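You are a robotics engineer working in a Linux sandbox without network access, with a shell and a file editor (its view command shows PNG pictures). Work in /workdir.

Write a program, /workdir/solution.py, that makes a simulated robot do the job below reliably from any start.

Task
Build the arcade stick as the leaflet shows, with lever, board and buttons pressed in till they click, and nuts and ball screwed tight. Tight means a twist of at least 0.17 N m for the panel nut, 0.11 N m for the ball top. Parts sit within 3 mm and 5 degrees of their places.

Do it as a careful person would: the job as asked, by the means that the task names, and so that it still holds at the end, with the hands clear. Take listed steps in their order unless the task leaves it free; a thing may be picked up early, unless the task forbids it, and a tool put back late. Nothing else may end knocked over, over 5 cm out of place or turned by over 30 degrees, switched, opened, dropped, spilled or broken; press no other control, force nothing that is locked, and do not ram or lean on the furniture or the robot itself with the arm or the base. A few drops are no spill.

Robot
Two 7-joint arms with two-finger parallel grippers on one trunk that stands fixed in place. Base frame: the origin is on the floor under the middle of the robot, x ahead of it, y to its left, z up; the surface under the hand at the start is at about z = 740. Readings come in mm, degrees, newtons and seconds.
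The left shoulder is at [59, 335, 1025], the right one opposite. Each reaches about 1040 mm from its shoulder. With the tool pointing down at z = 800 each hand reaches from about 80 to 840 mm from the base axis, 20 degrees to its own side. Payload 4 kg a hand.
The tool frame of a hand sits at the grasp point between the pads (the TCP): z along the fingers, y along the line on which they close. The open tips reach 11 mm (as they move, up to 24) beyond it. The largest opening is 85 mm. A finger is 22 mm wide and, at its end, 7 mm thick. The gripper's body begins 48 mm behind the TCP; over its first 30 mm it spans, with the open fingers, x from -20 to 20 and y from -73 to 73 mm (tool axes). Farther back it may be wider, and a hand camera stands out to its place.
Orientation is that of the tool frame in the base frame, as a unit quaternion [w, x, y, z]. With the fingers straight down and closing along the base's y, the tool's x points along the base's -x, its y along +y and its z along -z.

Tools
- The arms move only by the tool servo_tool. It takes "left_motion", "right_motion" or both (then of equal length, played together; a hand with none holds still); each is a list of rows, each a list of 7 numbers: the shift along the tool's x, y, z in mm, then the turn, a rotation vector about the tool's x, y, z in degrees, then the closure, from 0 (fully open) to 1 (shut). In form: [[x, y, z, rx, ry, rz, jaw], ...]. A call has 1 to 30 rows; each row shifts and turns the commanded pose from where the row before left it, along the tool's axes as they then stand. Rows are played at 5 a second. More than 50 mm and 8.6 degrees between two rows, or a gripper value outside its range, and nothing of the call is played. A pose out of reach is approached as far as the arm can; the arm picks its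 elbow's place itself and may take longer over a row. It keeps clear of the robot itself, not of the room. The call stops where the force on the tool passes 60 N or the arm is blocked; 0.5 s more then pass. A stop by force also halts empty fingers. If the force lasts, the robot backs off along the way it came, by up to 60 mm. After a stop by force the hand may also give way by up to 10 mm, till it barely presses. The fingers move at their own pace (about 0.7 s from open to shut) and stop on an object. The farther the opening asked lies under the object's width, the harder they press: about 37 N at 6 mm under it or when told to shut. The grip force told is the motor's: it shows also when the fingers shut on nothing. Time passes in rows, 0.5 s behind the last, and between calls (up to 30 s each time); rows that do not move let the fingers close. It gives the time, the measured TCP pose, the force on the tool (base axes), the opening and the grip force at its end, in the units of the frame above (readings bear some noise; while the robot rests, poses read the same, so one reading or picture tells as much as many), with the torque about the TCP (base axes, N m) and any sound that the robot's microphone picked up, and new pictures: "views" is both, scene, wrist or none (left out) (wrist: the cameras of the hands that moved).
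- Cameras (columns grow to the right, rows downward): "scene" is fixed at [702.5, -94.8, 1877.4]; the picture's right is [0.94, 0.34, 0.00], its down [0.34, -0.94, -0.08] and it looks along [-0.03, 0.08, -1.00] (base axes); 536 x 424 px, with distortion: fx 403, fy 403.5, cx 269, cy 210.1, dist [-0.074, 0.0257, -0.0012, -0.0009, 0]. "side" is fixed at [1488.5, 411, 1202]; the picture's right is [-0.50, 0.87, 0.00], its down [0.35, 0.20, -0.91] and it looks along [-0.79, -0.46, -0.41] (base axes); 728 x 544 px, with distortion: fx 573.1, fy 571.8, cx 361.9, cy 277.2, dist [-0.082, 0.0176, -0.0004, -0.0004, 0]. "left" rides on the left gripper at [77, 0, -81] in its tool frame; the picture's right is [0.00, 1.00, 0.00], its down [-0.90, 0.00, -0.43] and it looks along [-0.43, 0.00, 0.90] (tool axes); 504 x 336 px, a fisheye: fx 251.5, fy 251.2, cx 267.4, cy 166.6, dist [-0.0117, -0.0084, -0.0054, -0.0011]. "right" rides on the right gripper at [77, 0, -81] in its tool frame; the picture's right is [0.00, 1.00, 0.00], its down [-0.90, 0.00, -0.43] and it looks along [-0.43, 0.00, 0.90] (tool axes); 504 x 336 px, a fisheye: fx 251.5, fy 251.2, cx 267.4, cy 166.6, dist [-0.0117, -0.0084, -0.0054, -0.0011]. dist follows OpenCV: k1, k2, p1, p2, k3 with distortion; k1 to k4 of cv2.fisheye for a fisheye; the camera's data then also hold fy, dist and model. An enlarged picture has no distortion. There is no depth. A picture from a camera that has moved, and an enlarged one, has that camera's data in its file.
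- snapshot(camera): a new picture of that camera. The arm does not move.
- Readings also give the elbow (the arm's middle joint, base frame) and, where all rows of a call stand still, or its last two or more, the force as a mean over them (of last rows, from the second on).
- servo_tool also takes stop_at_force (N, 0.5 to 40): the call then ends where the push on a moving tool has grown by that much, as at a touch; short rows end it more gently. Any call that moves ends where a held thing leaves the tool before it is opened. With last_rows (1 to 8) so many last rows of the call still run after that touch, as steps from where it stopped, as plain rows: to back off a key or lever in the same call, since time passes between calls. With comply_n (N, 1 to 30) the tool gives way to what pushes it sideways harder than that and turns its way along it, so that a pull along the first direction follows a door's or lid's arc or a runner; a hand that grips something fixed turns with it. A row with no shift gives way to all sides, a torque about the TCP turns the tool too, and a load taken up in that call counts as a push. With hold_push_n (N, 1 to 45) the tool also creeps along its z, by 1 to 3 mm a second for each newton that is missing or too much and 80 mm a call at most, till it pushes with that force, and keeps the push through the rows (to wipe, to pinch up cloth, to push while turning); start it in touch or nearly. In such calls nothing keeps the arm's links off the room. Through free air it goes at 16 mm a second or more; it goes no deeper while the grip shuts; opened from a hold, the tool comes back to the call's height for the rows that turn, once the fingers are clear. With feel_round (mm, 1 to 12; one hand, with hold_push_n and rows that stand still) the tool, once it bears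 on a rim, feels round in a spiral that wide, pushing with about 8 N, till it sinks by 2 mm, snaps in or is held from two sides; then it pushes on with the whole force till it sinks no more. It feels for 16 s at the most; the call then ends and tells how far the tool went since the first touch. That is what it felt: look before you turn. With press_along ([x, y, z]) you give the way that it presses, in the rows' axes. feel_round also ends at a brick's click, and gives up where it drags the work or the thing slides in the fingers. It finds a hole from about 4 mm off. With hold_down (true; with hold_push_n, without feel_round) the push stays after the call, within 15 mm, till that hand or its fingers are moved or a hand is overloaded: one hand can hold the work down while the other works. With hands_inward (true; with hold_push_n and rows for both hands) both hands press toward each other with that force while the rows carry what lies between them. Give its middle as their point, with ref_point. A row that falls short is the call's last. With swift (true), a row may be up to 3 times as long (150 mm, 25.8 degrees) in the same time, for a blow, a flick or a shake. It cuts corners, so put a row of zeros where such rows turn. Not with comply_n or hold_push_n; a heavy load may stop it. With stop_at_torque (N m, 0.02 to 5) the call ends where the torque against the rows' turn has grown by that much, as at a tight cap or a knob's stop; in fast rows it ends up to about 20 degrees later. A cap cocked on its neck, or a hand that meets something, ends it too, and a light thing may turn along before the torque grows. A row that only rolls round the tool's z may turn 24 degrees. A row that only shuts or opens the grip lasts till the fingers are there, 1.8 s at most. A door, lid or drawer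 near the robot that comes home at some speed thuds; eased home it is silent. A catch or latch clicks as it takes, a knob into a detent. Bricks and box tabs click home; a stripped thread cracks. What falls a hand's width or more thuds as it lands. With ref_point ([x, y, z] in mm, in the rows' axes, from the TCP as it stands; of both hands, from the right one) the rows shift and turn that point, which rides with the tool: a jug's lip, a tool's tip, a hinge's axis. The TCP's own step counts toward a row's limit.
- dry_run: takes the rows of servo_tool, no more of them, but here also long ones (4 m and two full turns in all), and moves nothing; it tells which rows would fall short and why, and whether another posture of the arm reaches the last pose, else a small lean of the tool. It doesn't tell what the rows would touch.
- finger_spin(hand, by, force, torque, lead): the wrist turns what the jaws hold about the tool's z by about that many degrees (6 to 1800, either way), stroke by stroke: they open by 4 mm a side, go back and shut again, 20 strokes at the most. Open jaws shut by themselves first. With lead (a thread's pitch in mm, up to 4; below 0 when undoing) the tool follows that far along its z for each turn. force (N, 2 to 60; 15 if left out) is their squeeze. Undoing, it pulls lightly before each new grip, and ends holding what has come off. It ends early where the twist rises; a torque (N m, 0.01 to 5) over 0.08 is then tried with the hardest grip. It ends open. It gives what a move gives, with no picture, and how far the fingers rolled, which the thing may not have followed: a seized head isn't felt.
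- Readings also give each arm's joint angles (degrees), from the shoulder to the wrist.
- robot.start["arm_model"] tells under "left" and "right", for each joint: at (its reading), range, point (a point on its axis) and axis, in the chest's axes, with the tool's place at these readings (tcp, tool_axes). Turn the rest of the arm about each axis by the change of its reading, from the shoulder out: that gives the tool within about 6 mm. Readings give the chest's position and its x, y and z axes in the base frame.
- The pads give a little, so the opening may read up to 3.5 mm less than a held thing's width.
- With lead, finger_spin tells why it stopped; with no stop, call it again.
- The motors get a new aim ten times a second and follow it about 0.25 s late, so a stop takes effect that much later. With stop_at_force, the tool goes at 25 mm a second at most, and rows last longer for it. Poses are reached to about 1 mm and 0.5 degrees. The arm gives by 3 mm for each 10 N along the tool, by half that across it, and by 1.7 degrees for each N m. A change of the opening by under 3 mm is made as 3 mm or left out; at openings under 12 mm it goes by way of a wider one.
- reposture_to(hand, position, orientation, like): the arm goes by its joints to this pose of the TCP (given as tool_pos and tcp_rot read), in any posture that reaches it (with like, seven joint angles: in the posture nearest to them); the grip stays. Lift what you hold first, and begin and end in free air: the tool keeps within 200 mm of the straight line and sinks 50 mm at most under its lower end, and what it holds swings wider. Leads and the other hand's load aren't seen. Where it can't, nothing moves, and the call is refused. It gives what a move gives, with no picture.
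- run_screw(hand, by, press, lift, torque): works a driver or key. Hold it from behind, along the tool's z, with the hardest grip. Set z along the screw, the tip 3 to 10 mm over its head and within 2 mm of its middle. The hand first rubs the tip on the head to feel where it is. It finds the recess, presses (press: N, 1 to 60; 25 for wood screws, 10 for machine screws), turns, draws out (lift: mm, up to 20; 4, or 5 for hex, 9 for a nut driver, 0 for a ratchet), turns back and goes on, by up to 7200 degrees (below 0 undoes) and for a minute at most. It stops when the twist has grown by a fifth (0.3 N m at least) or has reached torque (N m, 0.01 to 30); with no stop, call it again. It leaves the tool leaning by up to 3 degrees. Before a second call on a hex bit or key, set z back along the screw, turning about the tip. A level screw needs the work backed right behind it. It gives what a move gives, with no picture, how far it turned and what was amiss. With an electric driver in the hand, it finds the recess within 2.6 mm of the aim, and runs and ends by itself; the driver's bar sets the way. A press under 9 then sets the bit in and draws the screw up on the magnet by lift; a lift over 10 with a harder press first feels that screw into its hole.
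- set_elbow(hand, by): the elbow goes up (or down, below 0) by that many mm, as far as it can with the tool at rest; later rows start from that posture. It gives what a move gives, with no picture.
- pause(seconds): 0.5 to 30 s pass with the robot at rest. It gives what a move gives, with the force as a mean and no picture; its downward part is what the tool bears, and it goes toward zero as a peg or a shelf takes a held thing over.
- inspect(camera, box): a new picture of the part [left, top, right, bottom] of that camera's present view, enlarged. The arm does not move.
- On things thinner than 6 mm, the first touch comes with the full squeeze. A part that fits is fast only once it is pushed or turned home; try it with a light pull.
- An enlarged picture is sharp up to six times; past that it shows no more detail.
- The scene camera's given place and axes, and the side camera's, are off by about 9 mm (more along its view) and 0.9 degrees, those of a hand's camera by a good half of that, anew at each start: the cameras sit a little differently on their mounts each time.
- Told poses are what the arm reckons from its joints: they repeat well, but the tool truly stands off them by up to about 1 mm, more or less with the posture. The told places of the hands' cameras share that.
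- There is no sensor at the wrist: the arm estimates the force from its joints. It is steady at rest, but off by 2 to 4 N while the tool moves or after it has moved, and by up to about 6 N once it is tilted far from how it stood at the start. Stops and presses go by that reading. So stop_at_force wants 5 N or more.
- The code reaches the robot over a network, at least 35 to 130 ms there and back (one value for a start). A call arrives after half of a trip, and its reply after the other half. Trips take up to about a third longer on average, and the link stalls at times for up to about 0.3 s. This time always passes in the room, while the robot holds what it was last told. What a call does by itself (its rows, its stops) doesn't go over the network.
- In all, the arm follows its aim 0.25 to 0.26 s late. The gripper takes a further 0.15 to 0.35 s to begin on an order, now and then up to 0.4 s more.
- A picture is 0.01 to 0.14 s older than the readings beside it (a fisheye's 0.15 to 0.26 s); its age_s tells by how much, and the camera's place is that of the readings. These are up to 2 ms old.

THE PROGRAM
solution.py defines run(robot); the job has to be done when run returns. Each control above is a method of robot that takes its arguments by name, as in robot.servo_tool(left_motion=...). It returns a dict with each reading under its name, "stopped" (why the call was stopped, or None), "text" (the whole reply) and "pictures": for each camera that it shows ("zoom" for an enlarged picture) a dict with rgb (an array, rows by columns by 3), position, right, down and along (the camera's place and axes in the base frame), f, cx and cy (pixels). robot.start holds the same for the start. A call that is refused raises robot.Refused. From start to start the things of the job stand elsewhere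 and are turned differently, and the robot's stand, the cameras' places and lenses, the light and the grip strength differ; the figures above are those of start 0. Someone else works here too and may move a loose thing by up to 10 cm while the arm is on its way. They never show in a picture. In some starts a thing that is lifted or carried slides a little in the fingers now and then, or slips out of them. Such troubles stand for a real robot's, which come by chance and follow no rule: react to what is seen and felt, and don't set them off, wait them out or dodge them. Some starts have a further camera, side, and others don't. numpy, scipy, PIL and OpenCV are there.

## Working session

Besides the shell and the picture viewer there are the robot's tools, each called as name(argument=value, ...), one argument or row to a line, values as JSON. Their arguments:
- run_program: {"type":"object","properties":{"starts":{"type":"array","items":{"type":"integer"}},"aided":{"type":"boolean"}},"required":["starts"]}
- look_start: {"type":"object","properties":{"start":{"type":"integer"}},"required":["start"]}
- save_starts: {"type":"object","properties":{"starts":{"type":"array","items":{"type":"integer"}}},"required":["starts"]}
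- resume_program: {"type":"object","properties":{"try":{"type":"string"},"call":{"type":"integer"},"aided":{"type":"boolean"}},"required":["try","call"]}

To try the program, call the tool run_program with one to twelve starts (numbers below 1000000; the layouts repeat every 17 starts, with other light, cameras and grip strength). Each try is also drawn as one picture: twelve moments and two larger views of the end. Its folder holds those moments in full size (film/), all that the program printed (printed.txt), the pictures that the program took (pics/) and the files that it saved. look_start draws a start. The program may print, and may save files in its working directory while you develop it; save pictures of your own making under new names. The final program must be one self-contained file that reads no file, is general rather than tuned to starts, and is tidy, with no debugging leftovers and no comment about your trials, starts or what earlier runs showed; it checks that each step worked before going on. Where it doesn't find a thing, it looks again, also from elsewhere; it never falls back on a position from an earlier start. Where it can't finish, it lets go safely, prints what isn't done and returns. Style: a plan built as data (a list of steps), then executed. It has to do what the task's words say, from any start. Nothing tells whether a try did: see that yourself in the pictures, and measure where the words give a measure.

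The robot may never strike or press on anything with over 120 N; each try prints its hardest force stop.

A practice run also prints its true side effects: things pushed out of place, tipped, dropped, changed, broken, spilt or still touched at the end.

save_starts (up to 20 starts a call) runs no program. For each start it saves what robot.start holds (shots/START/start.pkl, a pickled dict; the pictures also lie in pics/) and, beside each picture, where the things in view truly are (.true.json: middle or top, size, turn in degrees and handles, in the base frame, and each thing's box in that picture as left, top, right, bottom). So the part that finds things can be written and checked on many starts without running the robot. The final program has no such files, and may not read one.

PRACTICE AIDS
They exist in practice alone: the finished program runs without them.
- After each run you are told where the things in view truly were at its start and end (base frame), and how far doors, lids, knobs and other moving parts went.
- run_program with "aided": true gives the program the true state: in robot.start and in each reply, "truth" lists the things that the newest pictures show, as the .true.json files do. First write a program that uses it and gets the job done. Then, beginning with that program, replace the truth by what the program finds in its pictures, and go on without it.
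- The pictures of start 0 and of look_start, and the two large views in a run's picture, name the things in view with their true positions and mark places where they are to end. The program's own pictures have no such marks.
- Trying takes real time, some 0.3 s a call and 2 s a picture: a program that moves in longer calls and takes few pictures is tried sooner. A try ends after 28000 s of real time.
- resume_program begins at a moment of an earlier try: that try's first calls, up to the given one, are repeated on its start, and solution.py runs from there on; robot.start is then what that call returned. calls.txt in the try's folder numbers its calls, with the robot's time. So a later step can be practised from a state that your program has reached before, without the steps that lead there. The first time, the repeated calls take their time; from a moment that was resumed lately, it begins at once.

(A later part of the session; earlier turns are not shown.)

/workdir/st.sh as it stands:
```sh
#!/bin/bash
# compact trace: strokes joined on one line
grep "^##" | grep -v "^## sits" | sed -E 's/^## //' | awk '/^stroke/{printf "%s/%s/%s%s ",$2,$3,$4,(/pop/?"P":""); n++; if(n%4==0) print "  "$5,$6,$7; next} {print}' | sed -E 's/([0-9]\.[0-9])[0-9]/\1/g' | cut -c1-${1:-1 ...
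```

```bash
cd /workdir && ls && wc -l src/*.py
```

```text
all.txt
build.py
dev0.py
dev1.py
devlib.py
dry.py
f.sh
lg
mont.py
pics
runs
shots
solution.py
src
st.sh
start0
tmp
    94 src/a_geom.py
    83 src/b_kin.py
   134 src/c_shot.py
   232 src/d_solid.py
   140 src/e_parts.py
   337 src/f_hand.py
   157 src/g_sight.py
   250 src/h_bench.py
   277 src/i_carry.py
   347 src/j_build.py
    42 src/k_plan.py
  2093 total
ctx3: src/h_bench.py (calibration, locate, check_load), src/i_carry.py (holds, stage, slide). ./lg RUN PATTERN = compact log. dev1: trace(), check(b,name), resume(robot,pkl,cls), fake_bench(s,cls), plot(b)
Arm follows COMMANDED pose within ~0.4 mm (stiction noise), corrections from measured pose overshoot -> track commanded pose.
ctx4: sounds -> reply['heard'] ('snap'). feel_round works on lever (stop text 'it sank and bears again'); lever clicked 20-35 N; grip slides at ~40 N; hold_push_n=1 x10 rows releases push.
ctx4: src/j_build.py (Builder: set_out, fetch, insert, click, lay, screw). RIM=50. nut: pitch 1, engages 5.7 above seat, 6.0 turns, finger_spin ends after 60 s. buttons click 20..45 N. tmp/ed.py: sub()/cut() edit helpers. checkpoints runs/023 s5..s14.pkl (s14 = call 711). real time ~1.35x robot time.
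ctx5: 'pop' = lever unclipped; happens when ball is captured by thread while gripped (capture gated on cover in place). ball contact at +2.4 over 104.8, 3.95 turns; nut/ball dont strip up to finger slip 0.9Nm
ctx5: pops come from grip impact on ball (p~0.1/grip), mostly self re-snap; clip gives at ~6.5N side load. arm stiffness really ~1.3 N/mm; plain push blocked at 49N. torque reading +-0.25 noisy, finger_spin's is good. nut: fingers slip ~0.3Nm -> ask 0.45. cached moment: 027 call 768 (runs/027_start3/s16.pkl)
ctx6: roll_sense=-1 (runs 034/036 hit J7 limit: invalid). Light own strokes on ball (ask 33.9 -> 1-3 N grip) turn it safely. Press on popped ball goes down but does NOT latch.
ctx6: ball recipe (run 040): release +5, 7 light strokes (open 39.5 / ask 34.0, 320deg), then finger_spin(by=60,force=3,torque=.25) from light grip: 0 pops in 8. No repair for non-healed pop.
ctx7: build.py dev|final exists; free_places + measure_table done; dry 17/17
ctx8: popped lever sits on a 1.3mm spring (gives at click force), lifting 5 mm + two-finger press on ball does not latch (run 046, resume 045_start45 call 893)
ctx8: REPAIR works: undo ball (5 strokes of -320, ask 30), put it down, press shaft tip with shut fingers -> snap (run 047). ask 34.0 is barely touching (ball ~34.2); 5.3 N/mm. replay of 893 calls = 29 min
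```

```bash
cd /workdir && grep -n "TROUBLE" runs/049_start45/log.txt; n=$(grep -n "TROUBLE" runs/049_start45/log.txt | head -1 | cut -d: -f1); tail -n +$((n-25)) runs/049_start45/log.txt | ./st.sh | cut -c1-200 | head -150
```

```text
99:## TROUBLE the lever has come out of its clips ['pop']
387:## TROUBLE the lever has come out of its clips ['pop', 'snap']
658:## TROUBLE the lever has come out of its clips []
929:## TROUBLE the lever has come out of its clips []
1095:## TROUBLE fit the ball the lever has come out of its clips
0.0/1.1/17.0P -0.4/1.8/16.9P 0.4/-1.6/16.3P 0.6/-0.8/16.1P   [627.9 345.4 863.
0.5/-0.2/16.0P -0.0/1.7/16.8P TROUBLE the lever has come out of its clips ['pop']
load ball [0.9 0.9] 2.2 [ 0.6 -0.1 -0.6 ] [0. 0. 0.] v001
load ball [0.8 0.8] 2.4 [-0.0 0.0 -0.3 ] [-0.  0.1 0.1] v002
locate case 0.8 [0.5 1.0 1.5] 0.0 v003
seat 0.8 [ 0.0 -1.  0. ] [648.8 264.1] -92.8 v004
touch [0.5 0.0 0.9]
pressed [-2.4 1.7 17.1] [ 0.2 0.2 -0.4] ['pop', 'snap']
locate ball 0.9 [-0.5 -0.2 0. ] 0.0 v005
took ball 33.6 35
locate case 0.8 [-0.2 0.6 1.6] 0.0 v006
seat 0.8 [-0.1 -0.6 0. ] [648.4 264.1] -92.9 v007
load ball [0.8 0.8] 1.5 [-0.2 0.1 0. ] [-0. -0. -0.] v008
tap [0. 0. 0.] [ 0.4 -0.1 -0.1 ] [-0.6 0.4 0.7]
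built ball 0.9 [-0.2 0.0 2.9] [] v009
0.1/-1.5/1.3 0.5/-0.5/1.7   [628.2 347.3 863.1
-0.1/-0.2/0.2 -0.3/0.7/1.0 built ball 0.9 [ 0.1 -0.2 1.3] [] v010
0.0/0.3/2.0 0.2/0.7/2.4   [628.4 346.9 862.1
0.1/-0.4/2.7 -0.1/0.6/2.4 built ball 0.9 [ 0.0 -0.3  0.8] [] v011
-0.1/-0.0/1.8 0.0/1.3/1.6   [628.2 346.9 861.1
-0.1/0.6/2.0 -0.0/1.2/1.6 built ball 0.9 [ 0.0 -0.2 0.2] [] v012
-0.0/0.1/2.0 0.0/0.1/2.1   [628.2 346.8 860.1
0.0/0.5/1.9 0.0/0.9/2.2 built ball 0.9 [-0.0 -0.3 -0.7] [] v013
0.1/-2.9/1.5 0.0/-1.0/1.4   [628.2 346.7 859.1
0.2/1.0/1.6 0.1/1.0/3.6 -0.0/-0.1/39.3 0.0/-1.2/2.3   [628.1 346.9 858.5
0.0/0.9/9.2 -0.2/0.2/3.8 spun 1.0 the twist at the wrist rose to the torque asked for []
built ball 0.9 [-0.2 -0.1 -1.5] [] v014
built ball 0.9 [-0.2 -0.1 -1.4] [] v015
CROWNED 0 []
-0.1/-0.9/16.7 -1.5/-4.6/17.8   [628.1 345.4 858.4
-0.3/0.1/16.7 -0.2/2.7/16.9P -0.6/-3.3/17.0P -0.2/-1.7/17.4P   [628.1 346.3 859.3]
0.1/1.4/16.9P -0.1/4.3/17.1P -0.2/-2.2/16.2P -0.0/-1.7/20.8P   [628.2 346.5 860.2]
0.1/-0.0/20.9P -0.0/3.7/21.0P -0.0/-0.4/17.0P 0.0/-2.3/17.3P   [628.3 346.6 861.1]
0.0/0.4/17.1P -0.1/0.9/17.1P 0.1/0.2/17.3P 0.4/-1.1/17.1P   [628.3 346.4 862.0]
0.0/0.8/17.2P 0.0/1.2/16.9P 0.0/-2.1/21.0P -0.1/-2.5/20.6P   [628.4 346.3 863.
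-0.0/0.3/20.7P -0.0/0.9/20.6P TROUBLE the lever has come out of its clips ['pop', 'snap']
load ball [0.9 0.9] 3.4 [-0.3 -0.0 2.8 ] [0. 0. 0.] v016
load ball [0.9 0.9] -3.4 [ 0.6 -0.0 -3.3] [ 0. -0. -0.] v017
locate ball 0.9 [1.4 0.8 0. ] 0.0 v018
took ball 33.6 35
locate case 0.8 [0.3 0.7 1.2] 0.0 v019
seat 0.8 [-0.2 -0.5 0. ] [648.5 264.2] -92.9 v020
load ball [0.8 0.9 ] 2.3 [ 0.5 -0.0 0. ] [ 0. -0. 0.] v021
tap [0. 0. 0.] [ 0.0 -0.7 -0. ] [ 1.2 0.3 -0.1]
built ball 0.8 [-0.0 -0.4 3.3 ] [] v022
0.1/-2.9/1.7 0.8/1.1/40.5   [628.4 347.4 863.2
-0.0/-0.2/3.7 -1.0/-1.1/3.6 built ball 0.9 [ 0.3 -0.7 1.6] [] v023
0.0/1.3/3.3 0.4/0.6/3.6   [628.7 346.7 862.2
-0.1/0.1/3.6 -0.1/0.5/3.0 built ball 0.8 [-0.0 -0.5 1.6] [] v024
0.0/-1.3/1.3 -0.0/0.7/1.7   [628.6 346.4 861.2
-0.0/1.5/1.0 0.0/-1.2/2.0 built ball 0.9 [-0.0 -0.5 0.5] [] v025
-0.1/-1.2/1.1 0.0/0.9/1.1   [628.6 346.5 860.2
0.2/0.9/1.7 -0.0/2.0/1.4 built ball 0.9 [-0.1 -0.4 -0.1] [] v026
0.0/-0.2/1.7 -0.2/-0.2/1.2   [628.5 346.5 859.2
0.1/-0.1/2.1 0.1/-0.1/3.6 -0.3/-2.2/0.8 0.5/0.5/1.2   [628.6 346.9 858.6
0.3/-1.4/9.2 0.2/-1.4/2.8 spun 1.0 the twist at the wrist rose to the torque asked for []
built ball 0.9 [-0.2 -0.2 -1.7] [] v027
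built ball 0.9 [-0.2 -0.2 -1.7] [] v028
CROWNED 1 []
0.1/-1.2/15.9 1.0/1.0/21.1   [628.2 347.8 858.4
0.2/-1.2/21.0 -0.9/0.9/20.7 0.2/-2.1/17.0 0.2/-1.3/17.1   [628.0 346.7 859.3]
-0.2/3.0/16.7 -0.0/1.8/17.5 -0.2/-1.4/21.8 0.2/-0.1/21.3   [628.1 346.7 860.2]
0.1/0.2/20.0 -0.0/1.8/20.0 0.1/0.4/16.6 0.3/-2.4/16.9   [628.2 346.5 861.1]
-0.0/1.2/16.9 0.2/0.6/16.7 0.1/-2.1/16.9 -0.1/-0.6/16.3   [628.2 346.5 862.0]
-0.3/0.2/17.0 -0.3/2.1/17.5 -0.0/-2.6/16.9 0.0/-1.1/16.7   [628.1 346.3 863.
-0.1/1.9/17.1 -0.2/0.6/17.1 TROUBLE the lever has come out of its clips []
load ball [0.9 0.9] 3.0 [-1.0 -0.1 2.6] [0. 0. 0.] v029
load ball [0.9 0.9] 0.1 [-0.4 -0.1  0.1 ] [-0. -0. 0.] v030
locate ball 0.9 [1.3 0.1 0. ] 0.0 v031
took ball 33.6 35
locate case 0.8 [0.3 0.7 1.5] 0.0 v032
seat 0.8 [-0.2 -0.6 0. ] [648.5 264.3] -92.9 v033
load ball [0.9 0.9] 1.9 [0.2 0.0 0.1 ] [-0. -0. -0.] v034
tap [0. 0. 0.] [ 0.1 -0.3 -0.5 ] [ 0.4 -0.7 1.3]
built ball 0.8 [-0.0 -0.2 3.2] [] v035
0.1/-1.0/1.9 0.6/1.2/1.8   [628.5 347.5 863.2
0.3/-0.3/12.0 -0.3/-1.6/10.7 built ball 0.9 [ 0.2 -0.7  1.1] [] v036
0.2/0.2/3.2 0.4/0.3/2.7   [628.5 346.9 862.2
-0.3/0.2/1.9 0.0/0.6/2.1 built ball 0.9 [-0.0 -0.5 1.3] [] v037
0.1/-0.8/1.9 0.0/-0.8/0.6   [628.5 346.6 861.2
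0.0/-0.0/1.1 -0.2/1.1/2.6 built ball 0.9 [-0.0 -0.4 0.5] [] v038
-0.0/-0.7/1.4 -0.0/-0.1/2.0   [628.4 346.5 860.2
-0.1/0.7/0.5 0.0/1.3/1.4 built ball 0.9 [-0.2 -0.7 -0.2] [] v039
0.1/-0.3/1.0 -0.0/0.3/2.0   [628.5 346.5 859.2
0.2/0.9/2.6 0.0/0.7/9.5 0.1/0.7/9.1 0.1/-0.1/11.6   [628.4 346.5 858.6
-0.0/-0.0/1.0 0.0/-0.6/0.0 spun 1.0 the twist at the wrist rose to the torque asked for []
built ball 0.8 [-0.0 -0.0 -1.9] [] v040
built ball 0.9 [-0.1 -0.2 -1.8] [] v041
CROWNED 2 []
-0.2/0.0/17.5 -0.2/-1.6/16.5   [628.3 346.2 858.4
-0.1/-1.2/16.8 0.0/-0.9/17.3 -0.3/0.0/17.3 -0.0/-0.3/16.5   [628.3 346.5 859.3]
-0.1/-0.4/17.5 0.0/0.7/16.9 -0.0/-0.3/16.6 0.0/-1.6/21.0   [628.2 346.5 860.2]
-0.1/-0.0/21.4 0.0/0.2/21.2 -0.0/-1.0/16.9 0.0/-1.6/16.4   [628.2 346.5 861.1]
-0.1/0.7/16.5 -0.1/1.1/16.6 -0.0/-0.1/17.6 0.3/-1.4/17.1   [628.2 346.4 862.0]
-0.1/0.4/17.0 0.0/0.7/16.6 0.2/-1.2/21.7 -0.2/-1.2/21.0   [628.1 346.2 863.
0.0/0.7/21.3 0.0/0.8/21.0 TROUBLE the lever has come out of its clips []
load ball [0.4 0.9] 3.9 [-0.9 0.0 3.2] [0. 0. 0.] v042
load ball [0.9 0.9] 0.3 [-0.5 -0.1 -0.3 ] [-0. -0. -0.] v043
locate ball 0.9 [1.5 0.4 0. ] 0.0 v044
took ball 33.9 35
locate case 0.8 [0.2 0.6 1.4] 0.0 v045
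seat 0.8 [-0.2 -0.5 0. ] [648.5 264.4] -92.9 v046
load ball [0.8 0.9 ] 2.0 [ 0.2 -0.1 0. ] [ 0. -0. -0.] v047
tap [0. 0. 0.] [0.2 0.5 3.7 ] [-2.8 0.4 8. ]
tap [0. 0. 0.] [-0.0 -0.6 0.4 ] [ 1.8 -0.3 0.3]
built ball 0.7 [ 0.0 -0.5 3.3] [] v048
0.2/0.4/11.5 -0.2/-1.2/11.6P   [628.3 347.1 862.4
0.0/1.2/12.1P 0.1/1.2/12.0P built ball 0.9 [ 0.1 -0.4 2.2] ['pop'] v049
-0.3/0.9/17.0P 0.4/-0.0/17.6P   [628.4 347.2 861.4
-0.0/-1.0/17.2P -0.9/0.4/16.7P 0.4/-1.2/16.2P -0.3/0.4/16.5P   [627.8 346.6 861.6
-0.4/1.1/16.5P -0.1/0.5/16.1P -0.1/1.1/17.0P -0.1/0.2/17.5P   [627.6 346.6 861.8
-0.0/-0.5/17.3P 0.4/0.8/17.1P -0.1/-0.6/16.6P 0.3/-0.2/17.3P   [627.5 346.9 862.
0.0/0.7/16.7P 0.3/-1.3/17.4P -0.4/-0.1/17.1P 0.0/-1.9/17.1P   [627.7 347.1 862.2
-0.0/0.8/17.4P 0.2/-0.2/17.0P -0.2/-1.0/17.1P 0.2/0.4/17.1P   [627.7 347.3 862.4
0.1/-0.7/17.2P -0.2/1.4/17.2P TROUBLE fit the ball the lever has come out of its clips
load ball [0.9 0.9] 1.8 [ 0.8 -0.2 -0.4 ] [-0. 0. -0.] v050
load ball [0.8 0.8] 1.4 [-0.3 0.2 0.3 ] [0.  0.  0.1] v051
survey []  ball>151@[620, 349, 811]u
locate case 0.8 [ 1.0 -0.2 1.6] 0.1 v052
seat 0.6 [-0.0 -0.7 0. ] [648.9 264.4] -92.9 v053
touch [ 5.3 0.9 27.5]
pressed [ -1.3 -1.2 -22.4] [ 4.3 1.0 26.6] ['pop']
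leaned [-8.2 -1.2 17.1] [10.1 0.7 27.3] ['pop']
```

```bash
cd /workdir && cat src/j_build.py src/k_plan.py
```

```text
# ---------------------------------------------------------------- building

# entry: the height over its seat at which a part meets its place. home: the height down to which the fingers take it.
Fit = collections.namedtuple("Fit", "part seat entry home")
TRIES = 6


class Builder(Carrier):
    """Carries out the steps of the plan."""

    # setting the case out

    def case_places(self, fits):
        """Yields places for the case from which all fits are within reach, the best first: (pose, what is in the way)."""
        case, now = self.case, self.case.pose
        others = [t for t in self.loose() if t is not case and t.pose is not None]
        moves = np.array(list(itertools.product(range(-260, 1, 20), range(-100, 301, 20), range(-105, 106, 15))), float)
        goals = np.array([shifted(turned(now, Z * turn, now[:3, 3]), (dx, dy, 0)) for dx, dy, turn in moves])
        cost = np.hypot(*moves[:, :2].T) / 50 + np.abs(moves[:, 2]) / 15 + 4 * moves.any(1)
        shoulders = np.array([hand.arm.shoulder[:2] for hand in self.hands])[:, None]
        for fit in fits:
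            far = np.linalg.norm((goals @ fit.seat)[:, :2, 3] - shoulders, axis=2)
            part = next((t for t in others if t.name == fit.part and t.kind is not PANEL), None)
            if part:
                relay = np.linalg.norm(part.middle[:2] - shoulders, axis=2) > 700
                cost += (np.where(far < 690, np.maximum(far - 630, 0) / 30 + np.maximum(380 - far, 0) / 20, np.inf) + 2 * relay).min(0)
        panel = self.panel
        takes = [way for hand in self.hands for grip in PANEL.grips for way in itertools.islice(
            hand.feasible(holds(panel, grip, [0]), self.bodies(*others), grip.opening), 2)]
        if takes:
            lifted = [flat(0, 0, RIM + 95, 0) @ inverse(panel.pose) @ way.poses[-1] for way in takes]
            spans = np.array([way.hand.arm.span(goals @ T) for way, T in zip(takes, lifted)])
            cost += np.where((spans > 330) & (spans < 700), np.maximum(spans - 640, 0) / 15, np.inf).min(0)
        corners = np.array([(x, y, 0) for x in (-130, 130) for y in (-85, 85)])
        options = []
        for i in np.argsort(cost)[:min(900, np.isfinite(cost).sum())]:
            if self.inset(apply(goals[i], corners)).min() > -10:
                path = [between(now, goals[i], s) for s in np.linspace(0, 1, 8)[1:]]
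                swept = self.swept(path, others) if moves[i].any() else []
                if all(t.solid.radius < 70 for t in swept):
                    options.append((cost[i] + sum(2 if t.rest == "lying" else 5 for t in swept), i, swept))
        for _, i, swept in sorted(options, key=lambda option: option[0]):
            yield goals[i], swept

    def swept(self, path, things):
        """The things that the case comes too near on a path."""
        backs, out = np.array([inverse(T) for T in [self.case.pose] + path]), []
        for thing in things:
            P = np.vstack([apply(T, solid.cloud[::3]) for solid, T in thing.bodies()])
            room = np.linalg.norm(np.maximum(np.abs(placed(backs, P)[..., :2]) - (130, 85), 0), axis=2).min(1)
            if room[1:].min() < min(15, room[0] - 1) or room[-1] < (35 if thing.solid.radius < 70 else 15):
                out.append(thing)
        return out

    def choose_place(self, fits):
        """The best place for the case that the arms can slide it to and work at: (way or None, what is in the way)."""
        now = self.case.pose
        for goal, swept in itertools.islice(self.case_places(fits), 60):
            stays = gap(goal, now) < (1, 1) and gap(goal, now)[1] < 1
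            way = None if stays else self.plan_slide(self.case, goal, CASE_PINCHES, swept)
            self.case.pose = goal
            workable = (stays or way) and all(self.fitters(fit, swept) for fit in fits)
            self.case.pose = now
            if workable:
                return way, swept
        raise Trouble("there is no place for the case within the arms' reach")

    def set_out(self, fits):
        """Slides the case to where the hands reach all of it from above."""
        for _ in range(3):
            way, swept = self.choose_place(fits)
            trace("case", way and (way.hand.name, way.note[:2, 3] - self.case.pose[:2, 3], gap(way.note, self.case.pose)[1]), [t.name for t in swept])
            if way is None:
                return
            path = [between(self.case.pose, way.note, s) for s in np.linspace(0, 1, 8)[1:]]
            reserved = [(Solid(boxes=[box(155, 110, 0, RIM)]), T) for T in path]
            for _ in range(3 * len(swept)):
                blocking = self.swept(path, [t for t in swept if t.pose is not None])
                if blocking:
                    self.stage(blocking[0], self.hands, reserved)
            way = self.plan_slide(self.case, way.note, CASE_PINCHES)
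            if way and not self.swept(path, swept):
                self.slide(way, self.case)
                if all(self.fitters(fit) for fit in fits):
                    return
        raise Trouble("the case is not within the arms' reach")

    # fitting a part

    def part(self, fit):
        """The loose part for a fit: the one in hand, or else the handiest."""
        things = [t for t in self.things if t.name == fit.part and t.seat is None and t.pose is not None]
        if not things:
            raise Trouble(f"the {fit.part} is nowhere to be seen")
        return min(things, key=lambda t: (t in self.loose(), t.rest != "upright", np.linalg.norm(t.middle - self.case.middle)))

    def seating(self, hand, fit, kind, grip, hold, but=()):
        """The best way for a hand to bring a part that is held so down into its place, or None."""
        seats = [(self.case.pose @ fit.seat @ flat(0, 0, fit.home, yaw), 0) for yaw in range(0, 360, kind.period or 30)]
        ways = landings(hold, seats, rise=max(60, fit.entry + 45 - fit.home))
        for way in ways if kind is not PANEL else []:
            way.poses.insert(0, way.poses[0] @ frame(p=-X * kind.solid.radius))
        return self.best_way([hand], ways, grip.opening, but, 180 * (kind in (NUT, BALL)))

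    def fitters(self, fit, but=()):
        """The hands that could fit the part."""
        thing = next(t for t in self.things if t.name == fit.part)
        if thing.kind is PANEL:
            return [way.hand for way in [self.plan_take(thing, fit, self.hands, but)] if way]
        grip = thing.kind.grips[0]
        hold = inverse(backed(tool_pose(grip.point, 0), tip(grip.width) - grip.bite))
        return [hand for hand in self.hands if self.seating(hand, fit, thing.kind, grip, hold, but)]

    def plan_take(self, thing, fit, hands, but=()):
        """The best way to take the thing so that it can be fitted straight away, or None."""
        options = []
        for hand, grip in itertools.product(hands, thing.kind.grips[:None if thing.kind is PANEL else 1]):
            ways = hand.feasible(holds(thing, grip, [0]), self.bodies(thing, *but), grip.opening)
            for way in itertools.islice(ways if thing.rest == "upright" else [], 3):
                down = self.seating(hand, fit, thing.kind, grip, inverse(way.poses[-1]) @ thing.pose, [thing, *but])
                if down:
                    options.append(Way(way.poses, way.cost + down.cost + 2 * hand.parked, grip, hand, way.posture))
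                    break
        return cheapest(options)

    def fetch(self, fit):
        """Gets the part into a hand that can fit it. Gives that hand."""
        for _ in range(10):
            thing = self.part(fit)
            for hand in self.hands:
                if hand.load is thing:
                    return hand
            hands = self.fitters(fit)
            if not hands:
                raise Trouble(f"no arm reaches the place of the {fit.part}")
            way = self.plan_take(thing, fit, hands)
            if way:
                self.take(way, thing)
            else:
                self.stage(thing, hands)
        raise Trouble(f"no arm gets a good hold of the {fit.part}")

    def height(self, hand, fit):
        """How far the load is above its seat, at the fingers."""
        point = hand.grip.point
        return apply(hand.pose @ hand.hold, point)[2] - apply(self.case.pose @ fit.seat, point)[2]

    def bring_over(self, fit):
        """Fetches the part and lines it up over its place. Gives the hand and its pose with the part seated."""
        hand = self.fetch(fit)
        thing = hand.load
        hand.sounds.clear()
        way = self.seating(hand, fit, thing.kind, hand.grip, hand.hold)
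        if not way:
            raise Trouble(f"the {fit.part} can't be fitted as it is held")
        seat = inverse(self.case.pose) @ shifted(way.note, -Z * fit.home)
        self.go(way)
        if thing.kind is not PANEL:
            self.locate_seat(hand, fit.seat[:3, 3] + Z * min(fit.entry, 10))
        taken = hand.hold
        if not self.check_load(hand) or gap(hand.hold, taken)[1] > 12:
            raise Trouble(f"the {fit.part} has shifted in the fingers")
        goal = self.case.pose @ seat @ inverse(hand.hold)
        hand.move(shifted(goal, Z * (fit.entry + 30)))
        hand.move(shifted(goal, Z * (fit.entry + 6)), 10)
        return hand, goal

    def insert(self, fit):
        """Fetches the part and feels it into its place. Gives the hand, which still holds it."""
        hand, goal = self.bring_over(fit)
        for _ in range(4):
            hand.move(shifted(hand.aim, -Z * (self.height(hand, fit) - fit.home + 1)), 3, 1, stop_at_force=7)
            trace("down", self.height(hand, fit), hand.pose[:2, 3] - goal[:2, 3])
            if self.height(hand, fit) > fit.home + 2:
                hand.play([], 10, hold_push_n=9, feel_round=4, press_along=(hand.aim[:3, :3].T @ -Z).tolist())
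                trace("felt", self.height(hand, fit), hand.pose[:2, 3] - goal[:2, 3])
            if self.height(hand, fit) < fit.home + 2:
                return hand
        hand.move(shifted(goal, Z * (fit.entry + 30)))
        raise Trouble(f"the {fit.part} does not go into its place")

    def leave(self, hand, thing, fault=None):
        """Lifts the hand off a part; a fault of that part ends the work."""
        hand.move(shifted(hand.aim, Z * HOVER), 12)
        if fault:
            raise Defeat(f"the {thing.name} {fault}")

    def sits(self, hand, thing, fit, within):
        """Looks whether a small part is in its place, or at most so far above it."""
        seat = self.case.pose @ fit.seat
        shot = hand.look(apply(seat, thing.solid.middle), thing.solid.radius + 20)
        shot.blockers += self.case.bodies()
        fits = [refine([shot], thing.solid, shifted(seat, Z * up), [0.5, 0.5, 3, 0, 0, 0]) for up in np.arange(0, within + 3, 2.5)]
        T = max(fits, key=lambda T: agreement(shot, thing.solid, T))
        trace("built", thing.name, agreement(shot, thing.solid, T), T[:3, 3] - seat[:3, 3], hand.sounds, shot=shot, items=[(thing.solid, T)])
        return agreement(shot, thing.solid, T) > CLEAR and T[2, 3] - seat[2, 3] < within

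    def built_in(self, thing, fit):
        thing.seat, thing.pose = fit.seat, None
        self.case.solid = merged([(self.case.solid, np.eye(4)), (thing.solid, fit.seat)])

    def lay(self, fit):
        """Puts the part in its place, and looks whether it sits there."""
        if fit.part == self.panel.name:
            self.measure_case()
        hand = self.insert(fit)
        thing, seat = hand.load, self.case.pose @ fit.seat
        hand.release(hand.grip.opening)
        self.leave(hand, thing)
        hand.open_to(85)
        for _ in range(2):
            shot = hand.look() if thing is self.panel else hand.look(apply(seat, thing.solid.middle), thing.solid.radius + 20)
            shot.blockers += self.case.bodies()
            T = refine([shot], thing.solid, seat, [2, 2, 2, 0, 0, 1])
            trace("built", thing.name, agreement(shot, thing.solid, T), T[:3, 3] - seat[:3, 3], hand.sounds, shot=shot, items=[(thing.solid, T)])
            if agreement(shot, thing.solid, T) > CLEAR and gap(T, seat)[0] < 5:
                return self.built_in(thing, fit)
            hand.roll(-math.copysign(60, hand.joints[6]), self.bodies(thing))
        raise Trouble(f"the {fit.part} does not sit in its place")

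    def measure_case(self):
        """Looks at the case from above; a hand that holds the panel can't."""
        ways = [Way([tool_pose(self.case.middle + Z * 120 - 30 * heading(yaw), yaw)]) for yaw in range(0, 360, 30)]
        way = self.best_way([hand for hand in self.hands if not hand.parked], ways, 85) or self.best_way(self.hands, ways, 85)
        if way:
            self.go(way)
            way.hand.open_to(85)
            self.locate(way.hand, self.case, 12)

    def click(self, fit, top, opening):
        """Puts the part in and presses on its top, with the fingers so far open, till it clicks."""
        hand = self.insert(fit)
        thing, above = hand.load, self.height(hand, fit)
        hand.release(hand.grip.opening)
        seated = backed(frame(hand.aim[:3, :3], apply(self.case.pose @ fit.seat, Z * top)), tip(opening))
        for _ in range(3):
            if not hand.clicked:
                hand.move(shifted(seated, Z * (above + 6)), 10)
                hand.open_to(opening)
                hand.press(seated, above)
        self.leave(hand, thing, None if hand.clicked else "does not click")
        self.built_in(thing, fit)

    def screw(self, fit, tight):
        """Sets the part on its thread and turns it down till it takes well over the twist that counts as tight."""
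        hand = self.insert(fit)
        thing, above = hand.load, self.height(hand, fit)
        seated, turns, twist = shifted(hand.pose, -Z * above), 0.0, 0.0
        thing.pose, hand.load = hand.pose @ hand.hold, None
        for _ in range(8):
            made, twist = hand.spin(1080, 2.5 * tight)
            turns += made
            if twist >= tight:
                break
            hand.open_to(hand.grip.opening)
            hand.move(frame(hand.aim[:3, :3], seated[:3, 3] + Z * max(0, above - turns * PITCH - 1)))
        hand.open_to(hand.grip.opening)
        self.leave(hand, thing, "does not screw tight" if twist < tight else "jams" if turns * PITCH < above - 3 else None)
        self.built_in(thing, fit)

    def crown(self, fit, tight):
        """Lets the ball down onto the shaft, runs it down its thread between barely touching fingers, and tightens it.

        A firm grip on the turning ball would prise the lever out of its clips.
        """
        hand, seated = self.bring_over(fit)
        thing, width, hold = hand.load, hand.grip.width, hand.hold
        if not hand.tap_for_hole(shifted(seated, Z * fit.home), fit.entry + 3 - fit.home):
            hand.move(shifted(seated, Z * (fit.entry + 30)))
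            raise Trouble(f"the {fit.part} does not go onto the shaft")
        hand.release(hand.grip.opening)
        if not self.sits(hand, thing, fit, fit.entry):
            raise Trouble(f"the {fit.part} has come off the shaft")
        above, twist = fit.home - 2.0, 0.0
        for stroke in range(12):
            hand.stroke(320, width - 1.4, seated[2, 3] + above)
            above = max(0.0, above - PITCH)
            if stroke >= 4 and not hand.popped:
                hand.stroke(80, width - 1.4, seated[2, 3])
                twist = hand.spin(60, 2.2 * tight, force=3)[1]
            hand.open_to(hand.grip.opening)
            trace("sits", self.sits(hand, thing, fit, fit.entry))
            if twist >= tight or hand.popped:
                break
        if hand.popped:
            self.uncrown(hand, thing, hold, seated[2, 3] + np.linspace(above, fit.home - 2, 6))
        self.leave(hand, thing, "does not screw tight" if twist < tight else None if self.sits(hand, thing, fit, 3) else "jams")
        self.built_in(thing, fit)

    def uncrown(self, hand, thing, hold, heights):
        """Takes the ball off again: the lever clicks only when its own shaft is pressed."""
        for height in heights:
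            hand.stroke(-320, hand.grip.width - 5, height)
        hand.open_to(0)
        hand.load, hand.hold = thing, hold
        if hand.move(shifted(hand.aim, Z * 25), 2, 1, stop_at_force=9)["stopped"]:
            hand.release(hand.grip.opening)
            self.leave(hand, thing, "does not come off the loose lever")
        raise Trouble("the lever has come out of its clips")

    def reclip(self):
        """Presses the lever home again by the end of its shaft."""
        seated = apply(self.case.pose, (*LEVER_AT, FLOOR + 88)) + Z * tip(0)
        ways = [Way([tool_pose(seated + Z * up, yaw) for up in (HOVER, 0)]) for yaw in range(0, 360, 30)]
        way = self.best_way(self.hands, ways, 0, [self.case])
        if not way:
            raise Trouble("no arm reaches the lever")
        hand = way.hand
        self.go(way)
        hand.open_to(85)
        self.locate_seat(hand, (*LEVER_AT, DECK))
        hand.open_to(0)
        hand.sounds[:] = ["pop"]
        hand.press(frame(hand.aim[:3, :3], apply(self.case.pose, (*LEVER_AT, FLOOR + 88)) + Z * tip(0)), 2)
        hand.move(shifted(hand.aim, Z * HOVER), 12)
        if not hand.clicked:
            raise Defeat("a catch has come loose")
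        for hand in self.hands:
            hand.sounds.clear()

    # carrying on after trouble

    def attempt(self, step):
        """Carries out a step; after trouble, empties the hands, looks afresh and tries again."""
        for tries in range(TRIES):
            try:
                if tries:
                    self.clear_hands()
                if tries and self.table is not None:
                    self.take_stock()
                if any(hand.popped for hand in self.hands):
                    self.reclip()
                return step.action(self, *step.arguments)
            except (Trouble, self.robot.Refused) as trouble:
                print(f"{step.what}: {trouble}")
                trace("TROUBLE", step.what, trouble)
        raise Defeat(f"it went wrong {TRIES} times")

    def withdraw(self):
        """Lets go of anything still held and takes the hands away from the work."""
        for action in (self.clear_hands, *[functools.partial(self.park, hand) for hand in self.hands]):
            try:
                action()
            except (Trouble, self.robot.Refused) as trouble:
                print(f"withdraw the hands: {trouble}")


# ---------------------------------------------------------------- the plan

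Step = collections.namedtuple("Step", "what action arguments")


def fit_at(part, place, height, entry, home):
    return Fit(part, flat(*place, height, 0), entry, home)


# The leaflet's steps: how, which part goes where in the case, and the figures that the action needs.
FITTINGS = [
    (Builder.click, fit_at("lever", LEVER_AT, FLOOR, 8, 3.5), 32.5, 30),
    (Builder.click, fit_at("board", BOARD_AT, 13.5, 6, 2), 13, 18),
    (Builder.lay, fit_at("panel", (0, 0), RIM, 46, 0)),
    *[(Builder.screw, fit_at("nut", stud, DECK, 12, 6), 0.17) for stud in STUDS],
    *[(Builder.click, fit_at(colour + " button", hole, DECK - 27, 27, 13), 34, 0)
      for colour, holes in BUTTON_HOLES.items() for hole in holes],
    *[(Builder.click, fit_at("small button", hole, DECK - 27, 27, 13), 34, 0) for hole in SMALL_HOLES],
    (Builder.lay, fit_at("sleeve", LEVER_AT, 43.5, 53, 0)),
    (Builder.lay, fit_at("dust cover", LEVER_AT, DECK, 42, 0)),
    (Builder.crown, fit_at("ball", LEVER_AT, 103.2, 10.5, 6.6), 0.11),
]
PLAN = [
    Step("find the parts", Builder.get_bearings, []),
    Step("set the case out", Builder.set_out, [[fit for _, fit, *_ in FITTINGS]]),
    *[Step(f"fit the {fit.part}", action, [fit, *figures]) for action, fit, *figures in FITTINGS],
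    Step("put the leaflet back", Builder.restore_easel, []),
]


def run(robot):
    builder, left = Builder(robot), list(PLAN)
    try:
        while left:
            builder.attempt(left[0])
            left.pop(0)
            check(builder, f"s{len(PLAN) - len(left)}")
    except Defeat as defeat:
        print(f"Stopped at '{left[0].what}': {defeat}. Not done: {', '.join(step.what for step in left)}.")
    builder.withdraw()
```

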